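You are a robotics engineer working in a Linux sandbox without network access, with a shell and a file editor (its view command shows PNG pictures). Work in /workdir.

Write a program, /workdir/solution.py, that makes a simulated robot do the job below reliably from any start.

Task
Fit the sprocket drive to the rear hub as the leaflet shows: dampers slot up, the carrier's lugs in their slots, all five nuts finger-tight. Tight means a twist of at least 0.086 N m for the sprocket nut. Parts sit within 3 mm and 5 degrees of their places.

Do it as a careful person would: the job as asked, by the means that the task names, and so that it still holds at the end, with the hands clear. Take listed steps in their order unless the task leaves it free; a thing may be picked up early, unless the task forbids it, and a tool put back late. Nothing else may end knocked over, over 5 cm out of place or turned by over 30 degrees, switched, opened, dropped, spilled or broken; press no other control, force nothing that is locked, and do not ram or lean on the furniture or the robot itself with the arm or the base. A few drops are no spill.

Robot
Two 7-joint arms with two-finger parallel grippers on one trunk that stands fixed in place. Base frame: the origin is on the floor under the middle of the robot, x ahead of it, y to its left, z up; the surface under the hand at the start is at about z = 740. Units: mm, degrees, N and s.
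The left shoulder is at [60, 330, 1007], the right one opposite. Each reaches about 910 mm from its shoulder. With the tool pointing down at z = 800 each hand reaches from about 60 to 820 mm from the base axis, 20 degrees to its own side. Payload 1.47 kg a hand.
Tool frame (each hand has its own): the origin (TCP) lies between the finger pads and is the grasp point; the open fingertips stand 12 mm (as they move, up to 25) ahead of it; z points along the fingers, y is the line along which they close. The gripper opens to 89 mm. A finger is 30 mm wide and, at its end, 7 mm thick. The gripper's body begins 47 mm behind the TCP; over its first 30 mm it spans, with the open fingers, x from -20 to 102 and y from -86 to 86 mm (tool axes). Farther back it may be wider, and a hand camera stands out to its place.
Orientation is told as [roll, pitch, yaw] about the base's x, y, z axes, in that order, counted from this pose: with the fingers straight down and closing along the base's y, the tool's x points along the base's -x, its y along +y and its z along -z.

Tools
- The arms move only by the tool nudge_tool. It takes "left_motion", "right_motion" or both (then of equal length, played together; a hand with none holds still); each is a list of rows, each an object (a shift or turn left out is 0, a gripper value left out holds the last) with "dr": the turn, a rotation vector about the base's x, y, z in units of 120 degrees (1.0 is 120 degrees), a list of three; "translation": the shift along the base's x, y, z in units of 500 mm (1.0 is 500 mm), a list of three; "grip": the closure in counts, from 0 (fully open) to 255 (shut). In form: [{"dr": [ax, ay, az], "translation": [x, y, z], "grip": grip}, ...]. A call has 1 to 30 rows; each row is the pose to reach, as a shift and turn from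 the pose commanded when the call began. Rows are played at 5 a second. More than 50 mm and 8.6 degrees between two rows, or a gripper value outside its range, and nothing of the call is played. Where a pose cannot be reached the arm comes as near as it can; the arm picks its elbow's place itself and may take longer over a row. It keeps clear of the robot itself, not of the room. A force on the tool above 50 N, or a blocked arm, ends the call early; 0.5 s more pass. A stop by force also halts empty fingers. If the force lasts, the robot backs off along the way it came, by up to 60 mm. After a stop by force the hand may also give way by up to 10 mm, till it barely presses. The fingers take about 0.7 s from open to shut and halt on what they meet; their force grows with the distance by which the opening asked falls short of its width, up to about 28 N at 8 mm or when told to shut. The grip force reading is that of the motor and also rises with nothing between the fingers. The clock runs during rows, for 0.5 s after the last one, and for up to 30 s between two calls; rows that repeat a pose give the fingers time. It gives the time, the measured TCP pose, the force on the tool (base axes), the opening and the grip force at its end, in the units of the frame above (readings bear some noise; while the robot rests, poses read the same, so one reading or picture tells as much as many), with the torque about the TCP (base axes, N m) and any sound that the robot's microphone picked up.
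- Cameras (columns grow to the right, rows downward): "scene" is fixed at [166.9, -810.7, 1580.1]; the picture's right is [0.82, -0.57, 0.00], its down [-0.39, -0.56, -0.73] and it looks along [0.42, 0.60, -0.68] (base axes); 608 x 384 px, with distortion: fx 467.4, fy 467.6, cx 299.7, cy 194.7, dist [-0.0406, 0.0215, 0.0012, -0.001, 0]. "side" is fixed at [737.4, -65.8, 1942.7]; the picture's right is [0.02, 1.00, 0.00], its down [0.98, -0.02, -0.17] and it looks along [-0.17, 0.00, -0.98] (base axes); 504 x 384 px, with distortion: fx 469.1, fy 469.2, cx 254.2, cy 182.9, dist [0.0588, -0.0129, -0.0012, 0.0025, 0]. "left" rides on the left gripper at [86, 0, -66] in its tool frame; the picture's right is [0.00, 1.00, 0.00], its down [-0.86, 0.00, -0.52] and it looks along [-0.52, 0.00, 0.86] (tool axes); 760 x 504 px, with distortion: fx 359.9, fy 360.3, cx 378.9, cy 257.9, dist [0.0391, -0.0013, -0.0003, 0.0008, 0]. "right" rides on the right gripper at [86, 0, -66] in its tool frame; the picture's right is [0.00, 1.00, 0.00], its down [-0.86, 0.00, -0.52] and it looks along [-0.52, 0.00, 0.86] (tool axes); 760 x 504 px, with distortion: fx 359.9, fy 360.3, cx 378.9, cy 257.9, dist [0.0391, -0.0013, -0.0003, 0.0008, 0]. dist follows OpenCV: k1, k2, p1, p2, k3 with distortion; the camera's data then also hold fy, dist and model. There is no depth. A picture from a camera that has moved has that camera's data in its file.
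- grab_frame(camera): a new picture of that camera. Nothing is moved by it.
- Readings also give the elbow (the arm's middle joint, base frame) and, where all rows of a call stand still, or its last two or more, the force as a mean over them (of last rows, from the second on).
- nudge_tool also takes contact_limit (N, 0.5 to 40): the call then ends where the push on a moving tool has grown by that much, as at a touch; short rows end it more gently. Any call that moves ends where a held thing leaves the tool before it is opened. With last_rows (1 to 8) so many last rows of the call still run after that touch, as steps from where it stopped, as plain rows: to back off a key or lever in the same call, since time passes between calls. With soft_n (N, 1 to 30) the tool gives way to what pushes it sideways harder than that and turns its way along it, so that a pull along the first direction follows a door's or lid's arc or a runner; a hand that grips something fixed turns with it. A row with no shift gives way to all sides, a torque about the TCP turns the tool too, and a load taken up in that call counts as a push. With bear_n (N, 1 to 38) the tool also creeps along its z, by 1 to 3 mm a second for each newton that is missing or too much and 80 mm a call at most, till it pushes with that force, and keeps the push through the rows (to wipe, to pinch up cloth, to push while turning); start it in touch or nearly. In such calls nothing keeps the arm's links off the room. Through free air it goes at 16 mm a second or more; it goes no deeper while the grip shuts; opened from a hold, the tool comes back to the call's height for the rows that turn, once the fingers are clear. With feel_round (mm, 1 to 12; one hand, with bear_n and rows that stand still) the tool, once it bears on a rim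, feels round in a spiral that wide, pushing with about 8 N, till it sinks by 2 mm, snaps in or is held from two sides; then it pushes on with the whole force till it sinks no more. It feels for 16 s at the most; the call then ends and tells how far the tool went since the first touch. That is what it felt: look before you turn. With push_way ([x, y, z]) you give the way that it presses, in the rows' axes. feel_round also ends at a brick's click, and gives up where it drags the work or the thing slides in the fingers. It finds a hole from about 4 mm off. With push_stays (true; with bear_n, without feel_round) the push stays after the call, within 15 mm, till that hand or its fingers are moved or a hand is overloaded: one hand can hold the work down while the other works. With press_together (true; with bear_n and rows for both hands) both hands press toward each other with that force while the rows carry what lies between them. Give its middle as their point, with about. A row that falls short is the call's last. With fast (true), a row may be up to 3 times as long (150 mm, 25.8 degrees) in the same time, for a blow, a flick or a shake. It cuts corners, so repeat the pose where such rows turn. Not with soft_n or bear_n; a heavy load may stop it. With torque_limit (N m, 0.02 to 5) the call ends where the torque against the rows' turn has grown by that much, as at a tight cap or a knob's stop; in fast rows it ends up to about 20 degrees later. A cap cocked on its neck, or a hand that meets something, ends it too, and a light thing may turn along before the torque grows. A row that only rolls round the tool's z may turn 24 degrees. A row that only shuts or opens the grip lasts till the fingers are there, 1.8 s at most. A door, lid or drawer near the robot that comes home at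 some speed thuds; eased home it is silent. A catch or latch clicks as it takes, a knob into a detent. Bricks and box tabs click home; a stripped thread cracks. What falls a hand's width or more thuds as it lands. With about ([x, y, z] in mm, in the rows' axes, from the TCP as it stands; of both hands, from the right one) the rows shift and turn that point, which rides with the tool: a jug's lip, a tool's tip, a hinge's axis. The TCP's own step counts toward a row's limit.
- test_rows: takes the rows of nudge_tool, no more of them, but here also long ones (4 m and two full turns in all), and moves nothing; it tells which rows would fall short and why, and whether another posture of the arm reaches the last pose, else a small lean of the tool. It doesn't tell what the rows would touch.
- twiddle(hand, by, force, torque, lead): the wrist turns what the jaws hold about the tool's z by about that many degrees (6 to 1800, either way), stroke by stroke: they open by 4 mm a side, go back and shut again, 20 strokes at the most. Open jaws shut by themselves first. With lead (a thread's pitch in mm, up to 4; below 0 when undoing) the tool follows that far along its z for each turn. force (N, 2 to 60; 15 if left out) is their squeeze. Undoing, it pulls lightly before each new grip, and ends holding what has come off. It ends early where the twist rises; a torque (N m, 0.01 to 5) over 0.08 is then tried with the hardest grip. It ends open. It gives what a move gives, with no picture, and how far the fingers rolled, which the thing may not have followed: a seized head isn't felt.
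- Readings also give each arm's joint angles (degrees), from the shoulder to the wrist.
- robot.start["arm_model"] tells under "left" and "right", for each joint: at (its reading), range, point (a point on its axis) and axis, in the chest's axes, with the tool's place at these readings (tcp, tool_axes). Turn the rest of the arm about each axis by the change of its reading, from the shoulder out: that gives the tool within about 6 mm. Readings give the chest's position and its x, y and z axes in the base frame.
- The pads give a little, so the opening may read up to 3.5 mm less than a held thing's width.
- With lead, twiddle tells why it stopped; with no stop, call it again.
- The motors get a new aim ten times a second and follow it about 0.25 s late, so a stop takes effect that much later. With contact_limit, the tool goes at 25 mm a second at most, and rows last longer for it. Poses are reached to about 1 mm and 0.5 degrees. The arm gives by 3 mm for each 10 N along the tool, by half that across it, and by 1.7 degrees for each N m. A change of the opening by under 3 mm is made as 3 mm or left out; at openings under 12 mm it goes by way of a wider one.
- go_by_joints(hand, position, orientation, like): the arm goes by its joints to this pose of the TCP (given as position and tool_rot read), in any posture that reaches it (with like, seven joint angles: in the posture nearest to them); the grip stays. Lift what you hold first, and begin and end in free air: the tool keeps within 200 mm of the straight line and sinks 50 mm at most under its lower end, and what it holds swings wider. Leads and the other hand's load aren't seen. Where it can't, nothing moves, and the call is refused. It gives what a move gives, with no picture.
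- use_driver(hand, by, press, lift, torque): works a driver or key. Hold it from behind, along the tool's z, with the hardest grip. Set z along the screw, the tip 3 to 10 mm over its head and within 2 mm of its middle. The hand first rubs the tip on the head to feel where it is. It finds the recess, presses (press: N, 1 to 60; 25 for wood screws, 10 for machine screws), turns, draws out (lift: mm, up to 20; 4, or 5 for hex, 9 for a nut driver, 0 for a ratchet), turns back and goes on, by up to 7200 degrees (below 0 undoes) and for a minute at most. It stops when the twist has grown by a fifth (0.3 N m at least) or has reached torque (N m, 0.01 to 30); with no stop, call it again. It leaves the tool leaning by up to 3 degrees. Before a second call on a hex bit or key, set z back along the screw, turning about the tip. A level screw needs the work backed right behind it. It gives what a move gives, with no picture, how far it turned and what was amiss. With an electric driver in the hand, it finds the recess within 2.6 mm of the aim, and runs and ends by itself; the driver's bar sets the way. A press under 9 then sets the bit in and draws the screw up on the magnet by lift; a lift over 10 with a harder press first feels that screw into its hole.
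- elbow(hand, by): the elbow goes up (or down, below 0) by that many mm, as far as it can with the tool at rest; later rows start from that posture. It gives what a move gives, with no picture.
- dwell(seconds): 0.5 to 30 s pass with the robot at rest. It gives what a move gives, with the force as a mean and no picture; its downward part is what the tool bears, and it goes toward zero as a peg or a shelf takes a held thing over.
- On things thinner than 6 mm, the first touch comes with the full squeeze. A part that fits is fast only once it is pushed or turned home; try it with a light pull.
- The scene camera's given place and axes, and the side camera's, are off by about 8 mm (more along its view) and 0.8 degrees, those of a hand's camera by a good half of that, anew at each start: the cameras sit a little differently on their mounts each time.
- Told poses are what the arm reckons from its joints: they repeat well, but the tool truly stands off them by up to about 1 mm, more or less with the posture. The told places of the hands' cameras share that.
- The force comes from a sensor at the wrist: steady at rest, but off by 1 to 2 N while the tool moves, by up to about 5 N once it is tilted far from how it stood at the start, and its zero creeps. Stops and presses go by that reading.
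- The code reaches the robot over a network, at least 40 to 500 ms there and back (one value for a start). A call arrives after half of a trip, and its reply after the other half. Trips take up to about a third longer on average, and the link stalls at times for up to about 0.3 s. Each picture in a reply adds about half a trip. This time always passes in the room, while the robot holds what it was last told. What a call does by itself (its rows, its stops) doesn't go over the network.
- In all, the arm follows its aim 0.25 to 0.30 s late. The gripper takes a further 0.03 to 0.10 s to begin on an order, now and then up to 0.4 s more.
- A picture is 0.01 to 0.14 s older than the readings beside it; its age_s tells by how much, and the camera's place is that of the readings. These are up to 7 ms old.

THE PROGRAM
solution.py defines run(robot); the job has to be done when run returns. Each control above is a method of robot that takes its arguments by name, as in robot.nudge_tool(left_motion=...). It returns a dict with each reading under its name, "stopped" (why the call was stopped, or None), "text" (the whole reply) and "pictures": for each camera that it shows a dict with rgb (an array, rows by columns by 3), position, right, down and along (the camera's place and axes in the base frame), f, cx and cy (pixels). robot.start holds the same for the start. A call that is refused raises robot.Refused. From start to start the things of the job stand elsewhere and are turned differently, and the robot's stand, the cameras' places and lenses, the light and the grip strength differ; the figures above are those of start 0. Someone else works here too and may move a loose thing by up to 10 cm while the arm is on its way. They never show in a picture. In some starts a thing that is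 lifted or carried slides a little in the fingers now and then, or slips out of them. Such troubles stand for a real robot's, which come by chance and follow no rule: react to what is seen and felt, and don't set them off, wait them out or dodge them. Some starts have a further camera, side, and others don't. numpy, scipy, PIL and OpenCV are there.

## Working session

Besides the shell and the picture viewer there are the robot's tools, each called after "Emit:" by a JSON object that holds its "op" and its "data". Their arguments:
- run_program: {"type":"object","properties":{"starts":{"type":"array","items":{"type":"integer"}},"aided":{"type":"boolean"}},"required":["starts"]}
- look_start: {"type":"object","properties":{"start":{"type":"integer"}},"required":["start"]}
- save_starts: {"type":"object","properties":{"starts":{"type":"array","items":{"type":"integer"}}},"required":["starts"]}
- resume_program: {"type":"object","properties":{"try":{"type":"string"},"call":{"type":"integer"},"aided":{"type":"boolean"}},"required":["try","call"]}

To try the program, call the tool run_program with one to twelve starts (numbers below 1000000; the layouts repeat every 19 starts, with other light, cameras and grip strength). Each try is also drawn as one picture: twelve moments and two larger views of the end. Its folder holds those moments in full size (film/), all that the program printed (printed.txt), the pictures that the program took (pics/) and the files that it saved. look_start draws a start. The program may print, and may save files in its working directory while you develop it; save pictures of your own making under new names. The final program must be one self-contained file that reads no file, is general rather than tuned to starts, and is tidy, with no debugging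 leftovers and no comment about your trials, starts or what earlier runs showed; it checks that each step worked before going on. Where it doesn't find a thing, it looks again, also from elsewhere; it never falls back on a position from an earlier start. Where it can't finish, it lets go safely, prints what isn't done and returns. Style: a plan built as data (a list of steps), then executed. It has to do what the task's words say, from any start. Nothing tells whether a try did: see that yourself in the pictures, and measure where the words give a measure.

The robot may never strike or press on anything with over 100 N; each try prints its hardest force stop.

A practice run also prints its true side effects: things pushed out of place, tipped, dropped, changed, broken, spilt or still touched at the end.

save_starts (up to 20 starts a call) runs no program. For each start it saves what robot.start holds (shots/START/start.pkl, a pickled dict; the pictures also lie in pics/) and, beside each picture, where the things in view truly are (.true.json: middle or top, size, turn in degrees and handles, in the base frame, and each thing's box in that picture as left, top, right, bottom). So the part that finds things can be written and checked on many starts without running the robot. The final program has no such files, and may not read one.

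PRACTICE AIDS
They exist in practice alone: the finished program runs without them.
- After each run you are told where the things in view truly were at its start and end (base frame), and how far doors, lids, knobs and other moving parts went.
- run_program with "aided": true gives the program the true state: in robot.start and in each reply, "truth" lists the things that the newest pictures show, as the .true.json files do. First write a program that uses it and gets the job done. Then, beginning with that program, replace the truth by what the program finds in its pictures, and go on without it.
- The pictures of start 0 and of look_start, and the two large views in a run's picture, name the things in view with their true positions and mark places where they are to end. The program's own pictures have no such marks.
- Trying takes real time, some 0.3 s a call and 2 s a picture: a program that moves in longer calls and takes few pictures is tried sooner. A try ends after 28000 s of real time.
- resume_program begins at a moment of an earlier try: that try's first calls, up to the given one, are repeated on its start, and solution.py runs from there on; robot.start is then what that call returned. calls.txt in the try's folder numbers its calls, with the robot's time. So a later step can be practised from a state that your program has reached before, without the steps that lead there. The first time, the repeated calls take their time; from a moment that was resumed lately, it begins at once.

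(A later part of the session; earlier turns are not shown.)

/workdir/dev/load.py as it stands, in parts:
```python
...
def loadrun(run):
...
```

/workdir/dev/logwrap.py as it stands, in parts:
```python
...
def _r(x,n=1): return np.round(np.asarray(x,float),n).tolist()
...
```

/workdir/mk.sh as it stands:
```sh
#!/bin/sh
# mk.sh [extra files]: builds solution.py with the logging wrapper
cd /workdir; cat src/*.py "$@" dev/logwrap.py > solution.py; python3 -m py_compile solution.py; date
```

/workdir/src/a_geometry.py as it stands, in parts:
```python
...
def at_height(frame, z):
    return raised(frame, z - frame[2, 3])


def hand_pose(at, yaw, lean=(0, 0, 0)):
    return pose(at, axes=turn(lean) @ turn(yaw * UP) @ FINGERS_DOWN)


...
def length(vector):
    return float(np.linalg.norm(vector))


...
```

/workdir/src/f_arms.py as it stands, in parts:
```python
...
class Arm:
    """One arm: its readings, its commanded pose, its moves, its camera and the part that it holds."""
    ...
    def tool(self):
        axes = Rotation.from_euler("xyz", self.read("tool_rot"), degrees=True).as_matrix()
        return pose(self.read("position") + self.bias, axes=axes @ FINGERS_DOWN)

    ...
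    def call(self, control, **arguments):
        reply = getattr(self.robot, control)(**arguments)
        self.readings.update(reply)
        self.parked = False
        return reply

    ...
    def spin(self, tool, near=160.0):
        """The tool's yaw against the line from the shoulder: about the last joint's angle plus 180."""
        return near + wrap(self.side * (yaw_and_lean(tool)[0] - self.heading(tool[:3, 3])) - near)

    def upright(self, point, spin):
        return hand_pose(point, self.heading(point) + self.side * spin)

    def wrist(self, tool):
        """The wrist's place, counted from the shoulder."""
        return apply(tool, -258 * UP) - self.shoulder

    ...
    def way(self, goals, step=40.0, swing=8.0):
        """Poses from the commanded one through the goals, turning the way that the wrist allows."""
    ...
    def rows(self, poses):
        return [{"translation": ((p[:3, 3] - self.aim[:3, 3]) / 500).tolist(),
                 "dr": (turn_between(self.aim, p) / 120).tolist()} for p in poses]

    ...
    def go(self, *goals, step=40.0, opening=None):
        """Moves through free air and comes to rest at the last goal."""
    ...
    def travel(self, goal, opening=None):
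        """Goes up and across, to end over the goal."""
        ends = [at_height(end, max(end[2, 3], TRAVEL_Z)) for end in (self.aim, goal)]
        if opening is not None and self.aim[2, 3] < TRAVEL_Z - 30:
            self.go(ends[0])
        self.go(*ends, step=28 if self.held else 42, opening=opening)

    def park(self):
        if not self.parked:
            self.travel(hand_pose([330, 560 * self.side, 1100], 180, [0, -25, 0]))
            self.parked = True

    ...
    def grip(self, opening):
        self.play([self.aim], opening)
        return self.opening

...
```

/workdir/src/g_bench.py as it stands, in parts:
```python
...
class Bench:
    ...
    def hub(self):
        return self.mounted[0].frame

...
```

Emit:
{"op": "run_program", "data": {"starts": [1,2,3,5,7,12], "aided": true}}

```text
start 1: the program ran to its end; ended at 1567 s after 468 calls; force stops 0; side effects: none; picture: runs/014_start1/film.png
truly, at the start (base frame, mm): rubber damper middle [372.0, 270.0, 751.0], turned 20.0 degrees; rubber damper middle [652.0, 566.0, 751.0], turned 37.0 degrees; rubber damper middle [353.0, 398.0, 751.0], turned -124.0 degrees; rubber damper middle [461.0, 504.0, 751.0], turned 16.0 degrees; rubber damper middle [746.0, 445.0, 751.0], turned -143.0 degrees; sprocket carrier middle [566.0, 303.0, 760.0], turned 131.0 degrees; rear sprocket middle [451.0, -103.0, 761.0], turned -95.0 degrees; axle collar middle [344.0, 542.0, 748.0], turned 107.0 degrees; sprocket nut middle [489.0, -334.0, 746.0], turned 10.0 degrees; sprocket nut middle [316.0, -329.0, 746.0], turned -22.0 degrees; sprocket nut middle [498.0, -257.0, 746.0], turned 113.0 degrees; sprocket nut middle [312.0, 80.0, 746.0], turned -57.0 degrees; sprocket nut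 middle [310.0, -104.0, 746.0], turned -93.0 degrees; sprocket rest middle [451.0, -103.0, 749.0], turned -95.0 degrees
truly, at the end (base frame, mm): rubber damper middle [528.0, 138.0, 844.0], turned 55.0 degrees; rubber damper middle [472.0, 138.0, 844.0], turned 126.0 degrees; rubber damper middle [455.0, 85.0, 844.0], turned -162.0 degrees; rubber damper middle [545.0, 86.0, 844.0], turned -18.0 degrees; rubber damper middle [501.0, 52.0, 844.0], turned -89.0 degrees; sprocket carrier middle [500.0, 100.0, 860.0], turned 127.0 degrees; rear sprocket middle [500.0, 100.0, 866.0], turned -89.0 degrees; axle collar middle [500.0, 100.0, 888.0], turned 36.0 degrees; sprocket nut middle [447.0, 116.0, 875.0], turned 59.0 degrees; sprocket nut middle [533.0, 55.0, 875.0], turned -6.0 degrees; sprocket nut middle [552.0, 117.0, 875.0], turned 128.0 degrees; sprocket nut middle [499.0, 155.0, 875.0], turned -43.0 degrees; sprocket nut middle [468.0, 55.0, 875.0], turned -105.0 degrees

start 2: the program ran to its end; ended at 528 s after 321 calls; force stops 0; side effects: none; picture: runs/014_start2/film.png
truly, at the start (base frame, mm): rubber damper middle [518.0, 600.0, 751.0], turned 50.0 degrees; rubber damper middle [436.0, 403.0, 751.0], turned -123.0 degrees; rubber damper middle [560.0, 275.0, 751.0], turned -107.0 degrees; rubber damper middle [394.0, 525.0, 751.0], turned -27.0 degrees; rubber damper middle [312.0, 560.0, 751.0], turned -6.0 degrees; sprocket carrier middle [591.0, 395.0, 760.0], turned 93.0 degrees; rear sprocket middle [556.0, -92.0, 761.0], turned -81.0 degrees; axle collar middle [425.0, 299.0, 748.0], turned -13.0 degrees; sprocket nut middle [392.0, -167.0, 746.0], turned 156.0 degrees; sprocket nut middle [328.0,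 155.0, 746.0], turned -79.0 degrees; sprocket nut middle [404.0, -57.0, 746.0], turned 104.0 degrees; sprocket nut middle [319.0, -229.0, 746.0], turned -1.0 degrees; sprocket nut middle [439.0, -310.0, 746.0], turned 98.0 degrees; sprocket rest middle [556.0, -92.0, 749.0], turned -81.0 degrees
truly, at the end (base frame, mm): rubber damper middle [529.0, 188.0, 844.0], turned 54.0 degrees; rubber damper middle [455.0, 135.0, 844.0], turned -162.0 degrees; rubber damper middle [545.0, 136.0, 844.0], turned -17.0 degrees; rubber damper middle [501.0, 102.0, 844.0], turned -90.0 degrees; rubber damper middle [472.0, 188.0, 844.0], turned 126.0 degrees; sprocket carrier middle [500.0, 150.0, 860.0], turned 54.0 degrees; rear sprocket middle [556.0, -92.0, 761.0], turned -81.0 degrees; axle collar middle [339.0, 330.0, 748.0], turned -133.0 degrees; sprocket nut middle [392.0, -167.0, 746.0], turned 156.0 degrees; sprocket nut middle [328.0, 155.0, 746.0], turned -79.0 degrees; sprocket nut middle [404.0, -57.0, 746.0], turned 104.0 degrees; sprocket nut middle [319.0, -229.0, 746.0], turned -1.0 degrees; sprocket nut middle [439.0, -310.0, 746.0], turned 98.0 degrees

start 3: the program ran to its end; ended at 1772 s after 547 calls; force stops 0; side effects: none; picture: runs/014_start3/film.png
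truly, at the start (base frame, mm): rubber damper middle [638.0, 282.0, 751.0], turned 86.0 degrees; rubber damper middle [728.0, 397.0, 751.0], turned 125.0 degrees; rubber damper middle [463.0, 214.0, 751.0], turned 46.0 degrees; rubber damper middle [563.0, 290.0, 751.0], turned -180.0 degrees; rubber damper middle [490.0, 90.0, 751.0], turned 17.0 degrees; sprocket carrier middle [658.0, 164.0, 760.0], turned 87.0 degrees; rear sprocket middle [647.0, -313.0, 761.0], turned -87.0 degrees; axle collar middle [749.0, -64.0, 748.0], turned -21.0 degrees; sprocket nut middle [457.0, -310.0, 746.0], turned -88.0 degrees; sprocket nut middle [395.0, -21.0, 746.0], turned -116.0 degrees; sprocket nut middle [746.0, -172.0, 746.0], turned -60.0 degrees; sprocket nut middle [409.0, -359.0, 746.0], turned -180.0 degrees; sprocket nut middle [439.0, -169.0, 746.0], turned 92.0 degrees
truly, at the end (base frame, mm): rubber damper middle [628.0, -11.0, 844.0], turned 55.0 degrees; rubber damper middle [645.0, -64.0, 844.0], turned -17.0 degrees; rubber damper middle [572.0, -12.0, 844.0], turned 126.0 degrees; rubber damper middle [555.0, -65.0, 844.0], turned -161.0 degrees; rubber damper middle [600.0, -97.0, 844.0], turned -89.0 degrees; sprocket carrier middle [600.0, -50.0, 860.0], turned 55.0 degrees; rear sprocket middle [600.0, -50.0, 866.0], turned -17.0 degrees; axle collar middle [600.0, -51.0, 888.0], turned 56.0 degrees; sprocket nut middle [599.0, 5.0, 875.0], turned -102.0 degrees; sprocket nut middle [633.0, -94.0, 875.0], turned -124.0 degrees; sprocket nut middle [652.0, -32.0, 875.0], turned -112.0 degrees; sprocket nut middle [569.0, -95.0, 875.0], turned -165.0 degrees; sprocket nut middle [547.0, -34.0, 875.0], turned 35.0 degrees

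start 5: the program ran to its end; ended at 1878 s after 589 calls; force stops 0; side effects: none; picture: runs/014_start5/film.png
truly, at the start (base frame, mm): rubber damper middle [367.0, 394.0, 751.0], turned 66.0 degrees; rubber damper middle [470.0, 370.0, 751.0], turned -83.0 degrees; rubber damper middle [303.0, 307.0, 751.0], turned 6.0 degrees; rubber damper middle [386.0, 274.0, 751.0], turned 179.0 degrees; rubber damper middle [433.0, 185.0, 751.0], turned 176.0 degrees; sprocket carrier middle [581.0, 192.0, 760.0], turned 11.0 degrees; rear sprocket middle [535.0, -267.0, 761.0], turned -89.0 degrees; axle collar middle [463.0, 108.0, 748.0], turned 54.0 degrees; sprocket nut middle [322.0, 18.0, 746.0], turned -25.0 degrees; sprocket nut middle [310.0, -149.0, 746.0], turned 59.0 degrees; sprocket nut middle [429.0, -251.0, 746.0], turned 76.0 degrees; sprocket nut middle [384.0, -262.0, 746.0], turned -174.0 degrees; sprocket nut middle [439.0, -415.0, 746.0], turned 119.0 degrees; sprocket rest middle [535.0, -267.0, 749.0], turned -89.0 degrees
truly, at the end (base frame, mm): rubber damper middle [545.0, -64.0, 844.0], turned -17.0 degrees; rubber damper middle [500.0, -97.0, 844.0], turned -89.0 degrees; rubber damper middle [528.0, -11.0, 844.0], turned 55.0 degrees; rubber damper middle [472.0, -12.0, 844.0], turned 127.0 degrees; rubber damper middle [455.0, -65.0, 844.0], turned -161.0 degrees; sprocket carrier middle [500.0, -50.0, 860.0], turned -17.0 degrees; rear sprocket middle [500.0, -50.0, 866.0], turned -17.0 degrees; axle collar middle [500.0, -50.0, 888.0], turned -13.0 degrees; sprocket nut middle [552.0, -32.0, 875.0], turned -148.0 degrees; sprocket nut middle [447.0, -34.0, 875.0], turned 62.0 degrees; sprocket nut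 middle [499.0, 5.0, 875.0], turned 109.0 degrees; sprocket nut middle [533.0, -94.0, 875.0], turned -124.0 degrees; sprocket nut middle [468.0, -95.0, 875.0], turned 166.0 degrees

start 7: the program ran to its end; ended at 498 s after 286 calls; force stops 0; side effects: none; picture: runs/014_start7/film.png
truly, at the start (base frame, mm): rubber damper middle [438.0, 409.0, 751.0], turned -113.0 degrees; rubber damper middle [455.0, 713.0, 751.0], turned -42.0 degrees; rubber damper middle [383.0, 310.0, 751.0], turned -133.0 degrees; rubber damper middle [511.0, 543.0, 751.0], turned 91.0 degrees; rubber damper middle [635.0, 576.0, 751.0], turned 21.0 degrees; sprocket carrier middle [643.0, 426.0, 760.0], turned -173.0 degrees; rear sprocket middle [581.0, -114.0, 761.0], turned -103.0 degrees; axle collar middle [371.0, 669.0, 748.0], turned 48.0 degrees; sprocket nut middle [415.0, 153.0, 746.0], turned -11.0 degrees; sprocket nut middle [400.0, -147.0, 746.0], turned -128.0 degrees; sprocket nut middle [702.0, 146.0, 746.0], turned 13.0 degrees; sprocket nut middle [380.0, 56.0, 746.0], turned 62.0 degrees; sprocket nut middle [407.0, -286.0, 746.0], turned 88.0 degrees
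truly, at the end (base frame, mm): rubber damper middle [505.0, 185.0, 844.0], turned -162.0 degrees; rubber damper middle [551.0, 152.0, 844.0], turned -89.0 degrees; rubber damper middle [370.0, 451.0, 751.0], turned -90.0 degrees; rubber damper middle [579.0, 238.0, 844.0], turned 54.0 degrees; rubber damper middle [523.0, 239.0, 844.0], turned 126.0 degrees; sprocket carrier middle [643.0, 426.0, 760.0], turned -173.0 degrees; rear sprocket middle [581.0, -114.0, 761.0], turned -103.0 degrees; axle collar middle [371.0, 669.0, 748.0], turned 48.0 degrees; sprocket nut middle [399.0, 1.0, 746.0], turned 69.0 degrees; sprocket nut middle [400.0, -147.0, 746.0], turned -128.0 degrees; sprocket nut middle [460.0, 30.0, 746.0], turned -6.0 degrees; sprocket nut middle [380.0, 56.0, 746.0], turned 62.0 degrees; sprocket nut middle [407.0, -286.0, 746.0], turned 88.0 degrees

start 12: the program ran to its end; ended at 1637 s after 479 calls; force stops 0; side effects: none; picture: runs/014_start12/film.png
truly, at the start (base frame, mm): rubber damper middle [448.0, 560.0, 751.0], turned 19.0 degrees; rubber damper middle [296.0, 193.0, 751.0], turned 15.0 degrees; rubber damper middle [330.0, 564.0, 751.0], turned -157.0 degrees; rubber damper middle [375.0, 271.0, 751.0], turned -69.0 degrees; rubber damper middle [462.0, 445.0, 751.0], turned -93.0 degrees; sprocket carrier middle [540.0, 296.0, 760.0], turned -100.0 degrees; rear sprocket middle [484.0, -100.0, 761.0], turned -83.0 degrees; axle collar middle [717.0, 313.0, 748.0], turned -121.0 degrees; sprocket nut middle [324.0, -120.0, 746.0], turned 92.0 degrees; sprocket nut middle [251.0, -31.0, 746.0], turned -94.0 degrees; sprocket nut middle [278.0, 12.0, 746.0], turned -44.0 degrees; sprocket nut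 middle [300.0, 110.0, 746.0], turned -61.0 degrees; sprocket nut middle [321.0, -19.0, 746.0], turned -173.0 degrees; sprocket rest middle [484.0, -100.0, 749.0], turned -83.0 degrees; leaflet middle [768.0, 41.0, 873.0], turned -91.0 degrees
truly, at the end (base frame, mm): rubber damper middle [495.0, 86.0, 844.0], turned -17.0 degrees; rubber damper middle [478.0, 138.0, 844.0], turned 55.0 degrees; rubber damper middle [422.0, 138.0, 844.0], turned 126.0 degrees; rubber damper middle [405.0, 85.0, 844.0], turned -162.0 degrees; rubber damper middle [450.0, 53.0, 844.0], turned -89.0 degrees; sprocket carrier middle [450.0, 100.0, 860.0], turned -89.0 degrees; rear sprocket middle [450.0, 100.0, 866.0], turned -17.0 degrees; axle collar middle [451.0, 100.0, 888.0], turned 46.0 degrees; sprocket nut middle [502.0, 118.0, 875.0], turned 127.0 degrees; sprocket nut middle [418.0, 55.0, 875.0], turned -136.0 degrees; sprocket nut middle [449.0, 155.0, 875.0], turned -7.0 degrees; sprocket nut middle [397.0, 116.0, 875.0], turned 61.0 degrees; sprocket nut middle [483.0, 56.0, 875.0], turned -95.0 degrees
```

```bash
cd /workdir; cat > st.sh <<'E'
#!/bin/sh
# st.sh NNN : troubles in each start of a run
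for d in /workdir/runs/$1_start*; do echo "== $(basename $d) $(grep '^real' $d/printed.txt)"; awk '/^  #/{n=$1} /^Could|^Not done|Error|Traceback|~ bench p/{print n, substr($0,1,'${2:-170}')}' $d/printed.txt; done
E
chmod +x st.sh; ./st.sh 014; grep -h '~ mount' runs/014*/printed.txt
```

```text
== 014_start1 real 1866 sim 1567.3
#151   ~ bench p31 gone [('damper', [652.0, 567.0, 740.0], 0, 0.81)] new [('damper', [600.0, 516.0, 740.0], 0, 0.9)]
== 014_start12 real 1977 sim 1637.4
== 014_start2 real 428 sim 528.3
#75   ~ bench p26 gone [('damper', [436.0, 403.0, 740.0], 0, 0.83)] new [('damper', [486.0, 447.0, 740.0], 0, 0.86)]
#285 Could not lay the sprocket on the carrier: the left hand did not arrive: out of reach.
#287 Could not free the hand: the left hand did not arrive: out of reach.
#289 Could not free the hand: the left hand did not arrive: out of reach.
#291 Could not free the hand: the left hand did not arrive: out of reach.
#293 Could not free the hand: the left hand did not arrive: out of reach.
#294 Could not lay the sprocket on the carrier: the left hand did not arrive: out of reach.
#296 Could not free the hand: the left hand did not arrive: out of reach.
#298 Could not free the hand: the left hand did not arrive: out of reach.
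#300 Could not free the hand: the left hand did not arrive: out of reach.
#302 Could not free the hand: the left hand did not arrive: out of reach.
#303 Could not lay the sprocket on the carrier: the left hand did not arrive: out of reach.
#305 Could not free the hand: the left hand did not arrive: out of reach.
#307 Could not free the hand: the left hand did not arrive: out of reach.
#309 Could not free the hand: the left hand did not arrive: out of reach.
#311 Could not free the hand: the left hand did not arrive: out of reach.
#312 Could not lay the sprocket on the carrier: the left hand did not arrive: out of reach.
#314 Could not free the hand: the left hand did not arrive: out of reach.
#316 Could not free the hand: the left hand did not arrive: out of reach.
#318 Could not free the hand: the left hand did not arrive: out of reach.
#320 Could not free the hand: the left hand did not arrive: out of reach.
#321 Not done: lay the sprocket on the carrier; lower the sprocket over the studs; screw on nut 1; screw on nut 2; screw on nut 3; screw on nut 4; screw on nut 5; tighten nut 
== 014_start3 real 1995 sim 1771.7
#40 Could not find the hub and the parts: the left hand did not arrive: out of reach.
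#42 Could not free the hand: the left hand did not arrive: out of reach.
#44 Could not free the hand: the left hand did not arrive: out of reach.
#46 Could not free the hand: the left hand did not arrive: out of reach.
#48 Could not free the hand: the left hand did not arrive: out of reach.
#188 Could not set damper 3 into a pocket, slot up: the left hand did not arrive: out of reach.
#190 Could not free the hand: the left hand did not arrive: out of reach.
== 014_start5 real 2178 sim 1877.7
#58   ~ bench p22 gone [('collar', [463.0, 108.0, 740.0], 0, 0.79)] new [('collar', [412.0, 106.0, 740.0], 0, 0.91)]
#229 Could not set the carrier's lugs into the slots: the carrier is no longer between the fingers.
#257   ~ bench p51 gone [] new [('carrier', [605.0, 197.0, 740.0], 0, 0.89)]
#268 Could not set the carrier's lugs into the slots: the carrier is no longer between the fingers.
#296   ~ bench p65 gone [] new [('carrier', [543.0, 158.0, 740.0], 0, 0.92)]
#376 Could not screw on nut 1: no part stayed where it was seen.
#407   ~ bench p90 gone [] new [('nut', [429.0, -251.0, 740.0], 0, 0.87)]
#461 Could not screw on nut 4: the nut is no longer between the fingers.
#512   ~ bench p118 gone [] new [('nut', [506.0, -545.0, 740.0], 0, 0.86)]
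== 014_start7 real 430 sim 498.2
#96 Could not set damper 1 into a pocket, slot up: the fingers did not close on the damper.
#100   ~ bench p30 gone [('damper', [438.0, 408.0, 740.0], 0, 0.92)] new [('damper', [505.0, 475.0, 740.0], 0, 0.86)]
#208 Could not set damper 4 into a pocket, slot up: the damper is no longer between the fingers.
#224 Could not set damper 4 into a pocket, slot up: the damper does not enter its pocket.
#249 Could not set damper 4 into a pocket, slot up: the damper does not enter its pocket.
#274 Could not set damper 4 into a pocket, slot up: the damper does not enter its pocket.
#286 Not done: set damper 4 into a pocket, slot up; press damper 4 home; set damper 5 into a pocket, slot up; press damper 5 home; set the carrier's lugs into the slots; check
  ~ mount [-1.25, -1.59, -0.02, -0.2, 0.16, -0.48] hub [499.77, 100.18, 854.71] 18.98 fit 0.82
  ~ mount [-0.97, 0.2, -0.87, 0.14, 0.72, 0.23] hub [499.98, 99.94, 854.96] 17.06 fit 0.77
  ~ mount [0.74, 0.77, -0.47, -0.22, -0.29, 0.31] hub [450.3, 99.7, 854.33] 17.03 fit 0.76
  ~ mount [0.39, -0.3, -0.42, 0.09, -0.01, -0.16] hub [450.07, 99.76, 854.98] 17.05 fit 0.76
  ~ mount [1.04, 0.61, -0.64, -0.28, -0.31, 0.32] hub [500.29, 149.85, 855.27] 17.02 fit 0.86
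  ~ mount [0.52, -0.14, -0.61, 0.17, 0.01, -0.26] hub [499.8, 150.11, 854.69] 17.13 fit 0.73
  ~ mount [0.06, -1.26, 0.77, -0.41, -0.14, -0.09] hub [600.07, -49.76, 854.03] 19.03 fit 0.8
  ~ mount [0.06, 0.07, 0.03, 0.02, -0.04, 0.02] hub [600.09, -49.72, 853.94] 17.11 fit 0.8
  ~ mount [-0.2, 0.03, 0.02, -0.05, 0.07, 0.12] hub [599.83, -50.36, 854.24] 17.1 fit 0.76
  ~ mount [-0.3, -0.14, -0.48, -0.2, -0.0, 0.25] hub [500.12, -50.21, 854.91] 18.85 fit 0.84
  ~ mount [0.82, -0.52, 0.94, -0.2, -0.59, -0.36] hub [499.74, -50.19, 854.77] 18.87 fit 0.81
  ~ mount [0.34, -0.45, 0.23, -0.23, -0.15, -0.08] hub [550.03, 199.94, 854.65] 17.15 fit 0.8
  ~ mount [-0.14, -0.07, 0.25, 0.12, -0.2, -0.25] hub [550.18, 200.43, 854.67] 19.05 fit 0.72
```

```bash
cd /workdir; cat > lc.sh <<'E'
#!/bin/sh
# lc.sh NNN start from to : log between two calls
awk -v a=$3 -v b=$4 '/^  #/{n=substr($1,2)+0} n>=a&&n<=b' /workdir/runs/$1_start$2/printed.txt | sed -E "s/nudge//; s/ t [0-9.]+//; s/, /,/g; s/'contact_limit': /cl/; s/stopped in row ([0-9]+) \((left|right) hand\):/@\1/; s/; the commanded pose is now the measured one//; s/ M \[[^]]*\]/${5:+&}/; s/\[-?0\.[0-9],-?0\.[0-9],(-?[0-9.]+)\] F/\1 F/; s/  */ /g"
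E
chmod +x lc.sh; ./lc.sh 014 5 226 231; ./lc.sh 014 5 265 269; ./lc.sh 014 5 458 462; ./lc.sh 014 7 204 209;  ./lc.sh 014 7 220 225; ./lc.sh 014 7 91 96
```

```text
 #226 l {cl6} [581.0,191.1,788.3] 119.1 F [-0.2,0.3,-0.1] o 64.0 0.1 j -78 
 #227 l [580.9,191.3,788.3] 119.1 F [-1.7,0.1,0.1] o 50.2 24.2 j -78 
 #228 l [580.8,191.8,808.5] 119.1 F [0.2,0.2,-5.8] o 50.2 24.1 j -77 
 #229 l [581.4,191.1,891.4] 119.1 F [0.1,0.2,-0.6] o 0.0 19.4 j -73 @4 the held thing left the tool
Could not set the carrier's lugs into the slots: the carrier is no longer between the fingers.
STEP [] free the hand call 229
 #230 l [581.5,190.9,921.7] 119.2 F [0.4,0.2,-0.4] o 0.0 19.8 j -71 
 #231 l [581.4,191.1,985.2] 119.2 F [0.0,0.2,-0.2] o 0.0 19.8 j -69 
STEP [12] set the carrier's lugs into the slots call 231
 #265 l {cl6} [604.4,196.6,788.8] 120.7 F [-0.3,0.6,-0.4] o 64.7 0.1 j -77 
 #266 l [604.3,196.5,788.9] 120.7 F [-1.4,0.7,0.2] o 50.2 23.6 j -77 
 #267 l [604.2,196.8,808.5] 120.6 F [-0.2,0.4,-6.4] o 50.2 24.1 j -76 
 #268 l [552.2,72.6,985.3] 105.7 F [-0.2,0.6,-0.5] o 0.0 19.2 j -69 heard: thud | @13 the held thing left the tool
Could not set the carrier's lugs into the slots: the carrier is no longer between the fingers.
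STEP [] free the hand call 268
 #269 l [552.2,72.8,1015.2] 105.7 F [-0.3,0.5,-0.6] o 0.0 19.2 j -68 
 #458 r {cl6} [438.6,-414.7,767.2] 178.8 F [-1.0,-0.1,0.1] o 32.7 0.0 j 37 
 #459 r [438.6,-414.5,767.1] 178.8 F [-1.0,0.0,0.3] o 19.5 24.5 j 37 
 #460 r [438.8,-414.3,787.3] 178.8 F [-0.7,0.0,-0.3] o 19.5 24.0 j 36 
 #461 r [443.2,-381.3,986.0] -176.5 F [-1.1,-0.7,-0.1] o 0.0 19.4 j 28 heard: thud | @10 the held thing left the tool
Could not screw on nut 4: the nut is no longer between the fingers.
STEP [] free the hand call 461
 #462 r [443.1,-380.7,1015.9] -176.5 F [-0.8,-0.4,-0.1] o 0.0 19.5 j 26 
 #204 l {cl6} [454.6,713.3,779.4] -132.3 F [0.5,0.2,0.1] o 48.8 0.2 j 42 
 #205 l [454.5,713.4,779.6] -132.3 F [0.5,0.2,0.5] o 31.6 23.9 j 42 
 #206 l [453.5,713.5,799.8] -132.2 F [0.4,0.6,-0.3] o 31.6 23.6 j 41 
 #207 l [549.2,153.6,984.6] 179.2 F [0.5,0.5,-0.3] o 31.6 24.1 j 47 
 #208 l [549.5,154.1,905.2] 179.2 F [0.3,0.2,0.3] o 0.0 17.9 j 50 @6 the held thing left the tool
Could not set damper 4 into a pocket,slot up: the damper is no longer between the fingers.
STEP [] free the hand call 208
 #209 l [549.3,154.0,935.1] 179.2 F [0.5,0.3,-0.2] o 0.0 17.3 j 48 
 #220 l [550.1,153.3,985.4] 178.9 F [0.3,0.3,-0.2] o 31.6 24.3 j 45 
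 #221 l [550.3,155.0,905.6] 179.0 F [-0.8,3.8,4.6] o 31.6 24.4 j 49 
 #222 pic 44 left
 ~ hover ['damper'] p44 [-1.3,0.4,40.4] 90.1 d [-1.2,-0.4,0.8,0.6,-0.4,0.1] fit 0.72
 #223 l [550.4,155.0,904.4] 179.3 F [-1.7,6.7,10.5] o 31.6 24.3 j 49 
 #224 l {cl18} [550.8,155.1,893.6] 179.3 F [-0.1,0.5,-0.1] o 31.6 23.7 j 49 @8 touch
Could not set damper 4 into a pocket,slot up: the damper does not enter its pocket.
STEP [] free the hand call 224
 #225 l [551.4,155.0,923.8] 179.3 F [0.3,0.3,-0.2] o 31.6 24.2 j 48 
 #91 l [437.9,408.4,815.1] 157.3 F [0.4,0.3,0.0] o 48.8 0.1 j 13 
 #92 pic 29 left
 ~ take ['damper'] p29 [437.9,408.1,740.0] -112.7 d [0.0,0.3,-0.0,0.0,-0.0,0.1] fit 0.8
 #93 l {cl6} [439.1,409.5,778.5] 157.3 F [0.6,0.1,0.1] o 48.8 0.0 j 15 
 #94 l [439.0,409.5,778.6] 157.3 F [0.5,0.1,0.2] o 0.0 15.7 j 15 
 #95 l [439.0,409.5,778.6] 157.3 F [0.5,0.1,0.1] o 47.6 0.1 j 15 
 #96 l [438.7,409.6,823.9] 157.3 F [0.3,-0.1,0.0] o 47.6 0.0 j 13 
Could not set damper 1 into a pocket,slot up: the fingers did not close on the damper.
STEP [] free the hand call 96
```

```bash
cd /workdir
cat > dev/stat.py <<'E'
import glob,re,sys,numpy as np,collections
np.set_printoptions(suppress=True,linewidth=200,precision=2)
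D=collections.defaultdict(list)
for r in sys.argv[1:]:
  for f in sorted(glob.glob(f'/workdir/runs/{r}_*/printed.txt')):
    for l in open(f):
        m=re.match(r"  ~ (\w+) \['(\w+)'\] p(\d+) (\[.*?\]) (\S+) d (\[.*?\]) fit (\S+)",l)
        if m: D[m[1],m[2]].append((f.split('/')[3],m[3],eval(m[6])+[float(m[7]),eval(m[4])[2]]))
for k in sorted(D):
    a=np.array([x[2] for x in D[k]]); med=np.median(a,0); print(k,len(a),'med',med,'p90',np.percentile(abs(a-med),90,axis=0).round(1)[:6],'minfit',a[:,6].min())
    if k[0]!='take':
      for x,r in zip(D[k],a):
        if abs(r-med)[:3].max()>1.3 or abs(r-med)[3:5].max()>4: print('     ',x)
E
python3 dev/stat.py 014; ./lc.sh 014 2 283 287; ./lc.sh 014 3 37 41;  ./lc.sh 014 3 186 191; cd dev; python3 - <<'E'
from load import *
for r,idx in (('014_start2/',(16,17,18,19,25,35,45,-3,-2,-1)),('014_start3/',(16,))):
    P=loadrun(r)
    for i in idx: print(r,i,P[i]['call'],P[i]['state']['left_position'],P[i]['state']['left_joint angles'])
E
```

```text
('hover', 'carrier') 5 med [ 0.1   0.1  -0.2  -0.2   0.   -0.2   0.81 48.  ] p90 [0.3 0.1 0.2 0.2 0.1 0.2] minfit 0.75
('hover', 'collar') 7 med [-1.8   0.    1.5   0.1  -1.1   0.    0.73 30.5 ] p90 [0.7 0.1 0.5 0.6 0.4 0.1] minfit 0.56
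('hover', 'damper') 38 med [-1.    0.    0.8   0.2  -0.3   0.1   0.7  40.15] p90 [0.8 0.3 1.  0.7 0.8 0.7] minfit 0.34
      ('014_start2', '42', [-2.8, -0.3, 2.2, -0.2, -1.6, 0.3, 0.6, 31.9])
      ('014_start7', '46', [-1.4, -0.2, -1.0, 0.1, -0.4, 0.2, 0.77, 38.6])
      ('014_start7', '51', [1.2, -0.2, -0.3, 0.3, 0.2, 1.1, 0.34, 39.0])
('hover', 'nut') 23 med [-0.5   0.1   0.2   0.1  -0.4  -0.1   0.83 27.5 ] p90 [1.8 0.2 1.8 0.3 2.1 1.7] minfit 0.56
      ('014_start12', '59', [1.3, 0.2, -0.6, -0.2, -2.0, 0.1, 0.67, 26.2])
      ('014_start12', '70', [1.0, 0.0, -1.5, 0.0, -1.6, -0.3, 0.87, 25.8])
      ('014_start5', '87', [-1.8, 0.2, 2.0, 0.1, 0.5, 1.0, 0.77, 28.6])
      ('014_start5', '92', [-2.1, 0.2, 2.1, 0.1, 0.2, 0.7, 0.84, 28.8])
      ('014_start5', '97', [-1.9, 0.2, 1.8, 0.3, -0.7, 0.4, 0.87, 28.4])
      ('014_start5', '104', [1.5, 0.1, -1.5, 0.1, 0.6, -1.8, 0.88, 25.6])
      ('014_start5', '121', [-2.0, 0.2, 1.9, 0.3, -0.4, -0.2, 0.86, 28.9])
      ('014_start7', '23', [1.4, 0.1, -1.6, 0.1, -1.2, -0.5, 0.72, 26.9])
      ('014_start7', '27', [1.0, 0.2, -1.2, -0.3, -0.2, 4.1, 0.83, 28.0])
('hover', 'sprocket') 4 med [ 0.65  0.    0.25 -0.1   0.   -0.15  0.7  22.3 ] p90 [0.4 1.  0.8 0.2 0.2 0.2] minfit 0.64
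('measure', 'carrier') 29 med [  0.     0.     0.     0.     0.     0.1    0.84 838.9 ] p90 [0.5 0.4 0.2 0.  0.  0.7] minfit 0.69
('measure', 'collar') 4 med [  0.5   -0.1   -0.15   0.05  -0.15   0.     0.79 879.55] p90 [0.8 0.5 0.3 0.3 0.5 0. ] minfit 0.73
('measure', 'nut') 20 med [ -0.1    0.1    0.     0.     0.    -1.15   0.83 869.65] p90 [0.5 0.5 0.5 0.  0.  5. ] minfit 0.7
('measure', 'sprocket') 8 med [ -0.1   -0.15  -0.1    0.    -0.1    0.1    0.84 871.1 ] p90 [1.7 1.2 0.3 0.1 0.5 0.1] minfit 0.79
      ('014_start12', '49', [2.4, 0.7, -0.4, 0.1, 0.3, -0.0, 0.83, 879.5])
      ('014_start5', '75', [1.3, 1.0, -0.1, -0.0, 0.5, 0.3, 0.84, 879.6])
('take', 'carrier') 7 med [  0.1   -0.2    0.     0.     0.    -0.1    0.74 740.  ] p90 [0.2 0.4 0.  0.  0.  0.3] minfit 0.66
('take', 'collar') 8 med [  0.4    0.4    0.     0.     0.     0.     0.68 740.  ] p90 [0.8 0.8 0.  0.  0.  0.2] minfit 0.1
('take', 'damper') 39 med [ -0.2    0.1    0.     0.     0.     0.     0.74 740.  ] p90 [0.5 0.4 0.  0.  0.  0.6] minfit 0.12
('take', 'nut') 24 med [ -0.15   0.2    0.     0.     0.     0.7    0.84 740.  ] p90 [ 0.4  0.5  0.   0.   0.  14.3] minfit 0.67
('take', 'sprocket') 4 med [  0.05  -0.1    0.     0.     0.    -0.05   0.8  758.  ] p90 [0.2 0.4 0.  0.  0.  0. ] minfit 0.74
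 #283 l [499.6,150.2,985.1] -152.4 F [0.3,-0.5,-0.2] o 88.4 0.1 j 75 
 #284 pic 50 left
 ~ measure ['carrier'] p50 [501.0,150.0,838.9] -18.1 d [0.7,0.2,-0.9,-0.0,-0.0,0.9] fit 0.75
STEP [14] lay the sprocket on the carrier call 284
 #285 l [516.2,-67.6,984.4] 131.4 F [0.1,0.1,-0.1] o 88.4 0.0 j 21 
Could not lay the sprocket on the carrier: the left hand did not arrive: out of reach.
STEP [] free the hand call 285
 #286 l [517.4,-65.8,992.7] 131.6 F [0.6,-0.2,-0.3] o 88.4 0.0 j 21 
 #287 l [517.3,-65.9,992.8] 131.5 F [0.6,-0.1,-0.1] o 88.4 0.1 j 21 
Could not free the hand: the left hand did not arrive: out of reach.
STEP [] free the hand call 287
 #37 pic 15 right
 ~ mount [0.06,-1.26,0.77,-0.41,-0.14,-0.09] hub [600.07,-49.76,854.03] 19.03 fit 0.8
 #38 r [329.9,-560.1,1100.3] [0.0,25.0,180.0] F [0.0,0.0,-0.1] o 88.7 0.0 j -47 
 #39 l [589.3,-21.8,991.5] [-0.4,-1.2,12.7] F [-0.4,0.1,0.6] o 88.7 0.0 j -107 
 #40 l [588.8,-21.2,990.2] [-0.4,-1.2,12.7] F [-0.2,0.1,0.1] o 88.7 0.0 j -107 
Could not find the hub and the parts: the left hand did not arrive: out of reach.
STEP [] free the hand call 40
 #41 l [589.3,-21.0,994.7] [-0.4,-1.2,12.8] F [-0.2,0.3,0.1] o 88.7 0.1 j -107 
 #186 l [638.2,281.8,779.7] 175.8 F [-0.8,0.2,0.2] o 31.5 26.6 j 34 
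 #187 l [638.0,281.9,799.4] 175.8 F [-0.8,0.2,-0.5] o 31.5 27.3 j 33 
 #188 l [628.7,18.0,985.0] 146.4 F [-0.8,0.1,-0.5] o 31.5 27.1 j 20 
Could not set damper 3 into a pocket,slot up: the left hand did not arrive: out of reach.
STEP [] free the hand call 188
 #189 l [629.2,20.0,989.4] 146.5 F [-0.7,0.2,-0.6] o 31.5 27.3 j 19 
 #190 l [429.5,330.5,959.5] 150.4 F [-0.5,-0.1,-0.6] o 31.5 27.2 j 23 
Could not free the hand: the left hand did not arrive: out of reach.
STEP [] free the hand call 190
 #191 l [430.5,331.2,989.4] 150.4 F [-0.6,0.2,-0.8] o 31.5 27.0 j 23 
014_start2/ 16 41 [500.0, 149.5, 985.1] [127.4, -54.7, -76.4, 108.8, -52.2, 89.9, -101.9]
014_start2/ 17 43 [499.6, 149.6, 985.4] [122.9, -40.0, -81.6, 110.5, -40.2, 79.7, -35.0]
014_start2/ 18 45 [499.8, 149.5, 984.7] [119.0, -21.4, -87.6, 112.3, -22.7, 70.4, 27.3]
014_start2/ 19 47 [499.5, 150.0, 985.0] [118.4, -1.4, -95.5, 113.9, -1.7, 65.7, 86.3]
014_start2/ 25 72 [435.7, 403.6, 814.1] [80.7, -70.9, -85.1, 139.6, -73.9, 78.8, 6.6]
014_start2/ 35 152 [473.2, 188.3, 905.2] [121.0, -76.3, -73.5, 123.5, -69.4, 95.4, -77.5]
014_start2/ 45 237 [543.9, 134.2, 905.1] [136.3, -64.9, -85.6, 105.7, -64.7, 87.1, -47.0]
014_start2/ -3 268 [500.5, 149.0, 964.6] [126.2, -52.0, -79.6, 111.6, -51.1, 84.7, 4.7]
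014_start2/ -2 282 [500.5, 150.7, 985.1] [130.1, -64.0, -72.2, 108.3, -59.4, 96.9, -67.6]
014_start2/ -1 284 [499.6, 150.2, 985.1] [121.2, -32.9, -83.9, 111.3, -34.1, 75.7, 75.7]
014_start3/ 16 51 [460.0, 589.5, 1101.1] [62.4, -70.4, -55.6, 114.3, -59.8, 85.6, 8.8]
```

```bash
cd /workdir; cat > dev/e8.py <<'E'
def run(robot):
    R=dict(robot.start); L=Arm(robot,'left',R); A=Arm(robot,'right',R)
    def st(): print('   J',R['left_joint angles'],'elbow',R['left_elbow'])
    st()
    def test(a,T):
        r=robot.r.test_rows(**{a.name+'_motion':a.rows(a.way([T],120,25))}); return r['text']
    print(test(L,hand_pose([516,-100,985],131)))
    for z in (985,800):
      for x in (300,400,500,600):
        print(z,x,[(y,''.join('.' if 'every row' in test(L,L.upright(np.array([x,y,z]),s)) else 'X' for s in (60,150,240))) for y in (50,0,-50,-100,-150,-200) if length(L.wrist(hand_pose([x,y,z],0)))<715])
    for by in (-80,-80,240):
        L.call('elbow',hand='left',by=by); st(); print(test(L,hand_pose([516,-100,985],131)))
E
./mk.sh dev/e8.py
```

```text
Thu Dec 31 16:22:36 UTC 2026
```

Emit:
{"op": "resume_program", "data": {"try": "014_start2", "call": 285}}

```text
start 2: the program ran to its end; ended at 491 s after 133 calls; force stops 0; side effects: none; picture: runs/015_start2/film.png
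truly, at the start (base frame, mm): rubber damper middle [518.0, 600.0, 751.0], turned 50.0 degrees; rubber damper middle [436.0, 403.0, 751.0], turned -123.0 degrees; rubber damper middle [560.0, 275.0, 751.0], turned -107.0 degrees; rubber damper middle [394.0, 525.0, 751.0], turned -27.0 degrees; rubber damper middle [312.0, 560.0, 751.0], turned -6.0 degrees; sprocket carrier middle [591.0, 395.0, 760.0], turned 93.0 degrees; rear sprocket middle [556.0, -92.0, 761.0], turned -81.0 degrees; axle collar middle [425.0, 299.0, 748.0], turned -13.0 degrees; sprocket nut middle [392.0, -167.0, 746.0], turned 156.0 degrees; sprocket nut middle [328.0, 155.0, 746.0], turned -79.0 degrees; sprocket nut middle [404.0, -57.0, 746.0], turned 104.0 degrees; sprocket nut middle [319.0, -229.0, 746.0], turned -1.0 degrees; sprocket nut middle [439.0, -310.0, 746.0], turned 98.0 degrees; sprocket rest middle [556.0, -92.0, 749.0], turned -81.0 degrees
truly, at the end (base frame, mm): rubber damper middle [529.0, 188.0, 844.0], turned 54.0 degrees; rubber damper middle [455.0, 135.0, 844.0], turned -162.0 degrees; rubber damper middle [545.0, 136.0, 844.0], turned -17.0 degrees; rubber damper middle [501.0, 102.0, 844.0], turned -90.0 degrees; rubber damper middle [472.0, 188.0, 844.0], turned 126.0 degrees; sprocket carrier middle [500.0, 150.0, 860.0], turned 54.0 degrees; rear sprocket middle [556.0, -92.0, 761.0], turned -81.0 degrees; axle collar middle [339.0, 330.0, 748.0], turned -133.0 degrees; sprocket nut middle [392.0, -167.0, 746.0], turned 156.0 degrees; sprocket nut middle [328.0, 155.0, 746.0], turned -79.0 degrees; sprocket nut middle [404.0, -57.0, 746.0], turned 104.0 degrees; sprocket nut middle [319.0, -229.0, 746.0], turned -1.0 degrees; sprocket nut middle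 [439.0, -310.0, 746.0], turned 98.0 degrees; sprocket rest middle [556.0, -92.0, 749.0], turned -81.0 degrees; leaflet middle [817.0, 178.0, 873.0], turned -96.0 degrees
```

```bash
cd /workdir; cut -c1-600 runs/015*/printed.txt | grep -v '^ *$'
```

```text
   J [175.1, -57.2, -94.4, 74.8, -57.3, 94.5, 21.3] elbow [312.0, 299.1, 1162.0]
left hand would fall short: row 1 (row 1: joint 1 at its end (1 is at the shoulder); short by 32.0 mm and 1.0 degrees; another posture of the arm reaches the last pose)
985 300 [(50, '...'), (0, '...'), (-50, '...'), (-100, '...'), (-150, 'XXX'), (-200, 'XXX')]
985 400 [(50, '...'), (0, '...'), (-50, '...'), (-100, '...'), (-150, 'XXX'), (-200, 'XXX')]
985 500 [(50, '...'), (0, '...'), (-50, '...'), (-100, 'XXX'), (-150, 'XXX')]
985 600 [(50, '...'), (0, '...'), (-50, 'XXX')]
800 300 [(50, '...'), (0, '...'), (-50, '...'), (-100, '...'), (-150, 'XXX'), (-200, 'XXX')]
800 400 [(50, '...'), (0, '...'), (-50, '...'), (-100, '...'), (-150, 'XXX'), (-200, 'XXX')]
800 500 [(50, '...'), (0, '...'), (-50, '...'), (-100, 'XXX'), (-150, 'XXX'), (-200, 'XXX')]
800 600 [(50, '...'), (0, '...'), (-50, 'XXX'), (-100, 'XXX')]
  #1 l elbow {'by': -80} t 489.0 [516.3, -67.3, 985.3] [-0.1, 0.1, 131.5] F [0.5, 0.7, 1.1] M [-0.07, 0.07, 0.01] o 88.4 0.1 j 23 
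   J [175.1, -61.3, -89.4, 74.2, -62.4, 98.0, 23.0] elbow [320.1, 299.8, 1148.0]
left hand would fall short: row 1 (row 1: joint 1 at its end (1 is at the shoulder); short by 32.0 mm and 1.0 degrees; another posture of the arm reaches the last pose)
  #2 l elbow {'by': -80} t 490.0 [516.4, -67.4, 985.0] [-0.1, 0.0, 131.5] F [0.4, -0.3, 0.1] M [0.05, 0.06, 0.0] o 88.4 0.1 j 23 
   J [175.2, -62.0, -88.6, 74.1, -63.3, 98.6, 23.2] elbow [322.0, 299.1, 1145.9]
left hand would fall short: row 1 (row 1: joint 1 at its end (1 is at the shoulder); short by 32.0 mm and 1.0 degrees; another posture of the arm reaches the last pose)
  #3 l elbow {'by': 240} t 491.1 [516.5, -67.2, 984.9] [-0.1, 0.0, 131.6] F [0.6, -0.2, 0.2] M [0.02, 0.1, 0.0] o 88.4 0.1 j 21 
   J [175.2, -57.4, -94.2, 74.5, -57.6, 94.8, 21.4] elbow [312.0, 299.1, 1162.0]
left hand would fall short: row 1 (row 1: joint 1 at its end (1 is at the shoulder); short by 32.0 mm and 1.0 degrees; another posture of the arm reaches the last pose)
real 20 sim 491.1
```

```bash
cd /workdir; cat > dev/e8.py <<'E'
def run(robot):
    R=dict(robot.start); L=Arm(robot,'left',R); A=Arm(robot,'right',R)
    def st(a): print('   J',a.name[0],_r(a.tool[:3,3],0),round(a.spin(a.tool)),_r(R[a.name+'_joint angles'],0),R['time'])
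    for a in (A,L):
        st(a)
        a.call('go_by_joints',hand=a.name,position=[400,430*a.side,1130],orientation=[0,0,a.side*150],like=[-90,50,90,110,-50,85,-20]); a.aim=a.tool; st(a)
        a.park(); st(a)
    for a in (L,A):
        for x,y,s in ((516,-100,170),(516,-100,30),(516,-100,280),(300,-200,280),(300,-200,30),(260,300,30),(260,300,280),(300,600,280),(300,600,30),(450,720,280),(740,440,280),(740,440,30),(600,-50,280),(260,50,150)):
            try:
                T=a.upright(np.array([x,a.side*y,985.]),s); a.travel(T)
                if abs(y)>290 or x<310: a.go(at_height(T,830))
            except Setback as e: print('   J',e)
            st(a)
        a.park()
E
./mk.sh dev/e8.py
```

```text
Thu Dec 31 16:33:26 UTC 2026
```

Emit:
{"op": "run_program", "data": {"starts": [3], "aided": true}}

```text
start 3: the program ran to its end; ended at 249 s after 68 calls; force stops 0; side effects: none; picture: runs/016_start3/film.png
truly, at the start (base frame, mm): rubber damper middle [638.0, 282.0, 751.0], turned 86.0 degrees; rubber damper middle [728.0, 397.0, 751.0], turned 125.0 degrees; rubber damper middle [463.0, 214.0, 751.0], turned 46.0 degrees; rubber damper middle [563.0, 290.0, 751.0], turned -180.0 degrees; rubber damper middle [490.0, 90.0, 751.0], turned 17.0 degrees; sprocket carrier middle [658.0, 164.0, 760.0], turned 87.0 degrees; rear sprocket middle [647.0, -313.0, 761.0], turned -87.0 degrees; axle collar middle [749.0, -64.0, 748.0], turned -21.0 degrees; sprocket nut middle [457.0, -310.0, 746.0], turned -88.0 degrees; sprocket nut middle [395.0, -21.0, 746.0], turned -116.0 degrees; sprocket nut middle [746.0, -172.0, 746.0], turned -60.0 degrees; sprocket nut middle [409.0, -359.0, 746.0], turned -180.0 degrees; sprocket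 nut middle [439.0, -169.0, 746.0], turned 92.0 degrees
truly, at the end (base frame, mm): rubber damper middle [638.0, 282.0, 751.0], turned 86.0 degrees; rubber damper middle [728.0, 397.0, 751.0], turned 125.0 degrees; rubber damper middle [463.0, 214.0, 751.0], turned 46.0 degrees; rubber damper middle [563.0, 290.0, 751.0], turned -180.0 degrees; rubber damper middle [490.0, 90.0, 751.0], turned 17.0 degrees; sprocket carrier middle [658.0, 164.0, 760.0], turned 87.0 degrees; rear sprocket middle [647.0, -313.0, 761.0], turned -87.0 degrees; axle collar middle [749.0, -64.0, 748.0], turned -21.0 degrees; sprocket nut middle [457.0, -310.0, 746.0], turned -88.0 degrees; sprocket nut middle [395.0, -21.0, 746.0], turned -116.0 degrees; sprocket nut middle [746.0, -172.0, 746.0], turned -60.0 degrees; sprocket nut middle [409.0, -359.0, 746.0], turned -180.0 degrees; sprocket nut middle [439.0, -169.0, 746.0], turned 92.0 degrees
```

```bash
cd /workdir; grep -E '   J|Error|Refused' runs/016*/printed.txt | sed 's/\.0//g; s/, /,/g'
```

```text
   J r [364,-143,1177] 32 [58,-21,-19,102,-7,98,-141] 0
   J r [400,-430,1130] 134 [-120,44,133,110,-31,102,-14] 4.4
   J r [330,-560,1100] 140 [-147,74,137,132,-45,85,1] 6.8
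   J l [368,133,1101] 32 [70,-25,-29,116,-12,87,-136] 6.8
   J l [400,430,1130] 134 [-119,44,133,110,-31,102,-13] 11.5
   J l [330,561,1100] 139 [-146,74,137,132,-45,85,0] 13.9
   J l [517,-100,985] 170 [-113,-37,142,69,22,81,-22] 18.7
   J l [516,-100,985] 30 [-118,-34,152,70,16,79,-158] 23.7
   J l [516,-100,985] 280 [-100,-48,114,68,43,88,79] 32.2
   J l [300,-200,830] 280 [-68,-49,119,96,47,64,72] 36.8
   J l [300,-199,830] 30 [-92,-33,154,99,17,52,-161] 48
   J l [259,300,830] 30 [-150,52,150,178,-29,54,-131] 54.9
   J l [260,300,830] 280 [-151,52,151,178,-28,54,119] 66.4
   J l [300,600,830] 280 [-146,46,98,145,-56,59,141] 71.9
   J l [300,600,830] 30 [-135,98,104,142,-84,105,-95] 83.2
   J l [450,720,830] 280 [-100,51,69,104,-53,65,133] 94.1
   J l [740,440,830] 280 [-37,69,63,56,-57,81,121] 100.1
   J l [740,440,830] 30 [-38,74,73,55,-68,86,-127] 111.3
   J l [600,-50,985] 280 [11,52,56,51,-41,92,116] 119.4
   J l [260,50,830] 150 [-44,61,100,147,-65,71,18] 126.8
   J r [516,101,985] 170 [-113,-37,143,69,22,81,-21] 136.2
   J r [516,100,985] 30 [-118,-35,152,70,16,80,-159] 141.2
   J r [516,99,985] 280 [-100,-49,113,68,44,88,79] 149.7
   J r [301,200,830] 280 [-67,-49,119,96,48,64,72] 154.3
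   J r [300,200,830] 30 [-93,-33,154,99,17,52,-161] 165.4
   J r [260,-300,830] 30 [-151,52,151,178,-29,54,-130] 172.4
   J r [260,-300,830] 280 [-151,52,151,178,-28,54,120] 183.8
   J r [300,-600,830] 280 [-146,44,98,146,-55,58,140] 189.4
   J r [300,-600,830] 30 [-135,99,105,142,-84,106,-95] 200.5
   J r [450,-720,829] 280 [-101,52,71,104,-54,66,133] 211.5
   J r [740,-440,830] 280 [-36,69,62,56,-57,81,121] 217.7
   J r [740,-440,830] 30 [-39,75,75,55,-69,86,-127] 228.8
   J r [600,50,986] 280 [10,53,57,51,-42,93,116] 236.8
   J r [260,-51,830] 150 [-43,64,100,147,-67,74,19] 243.9
```

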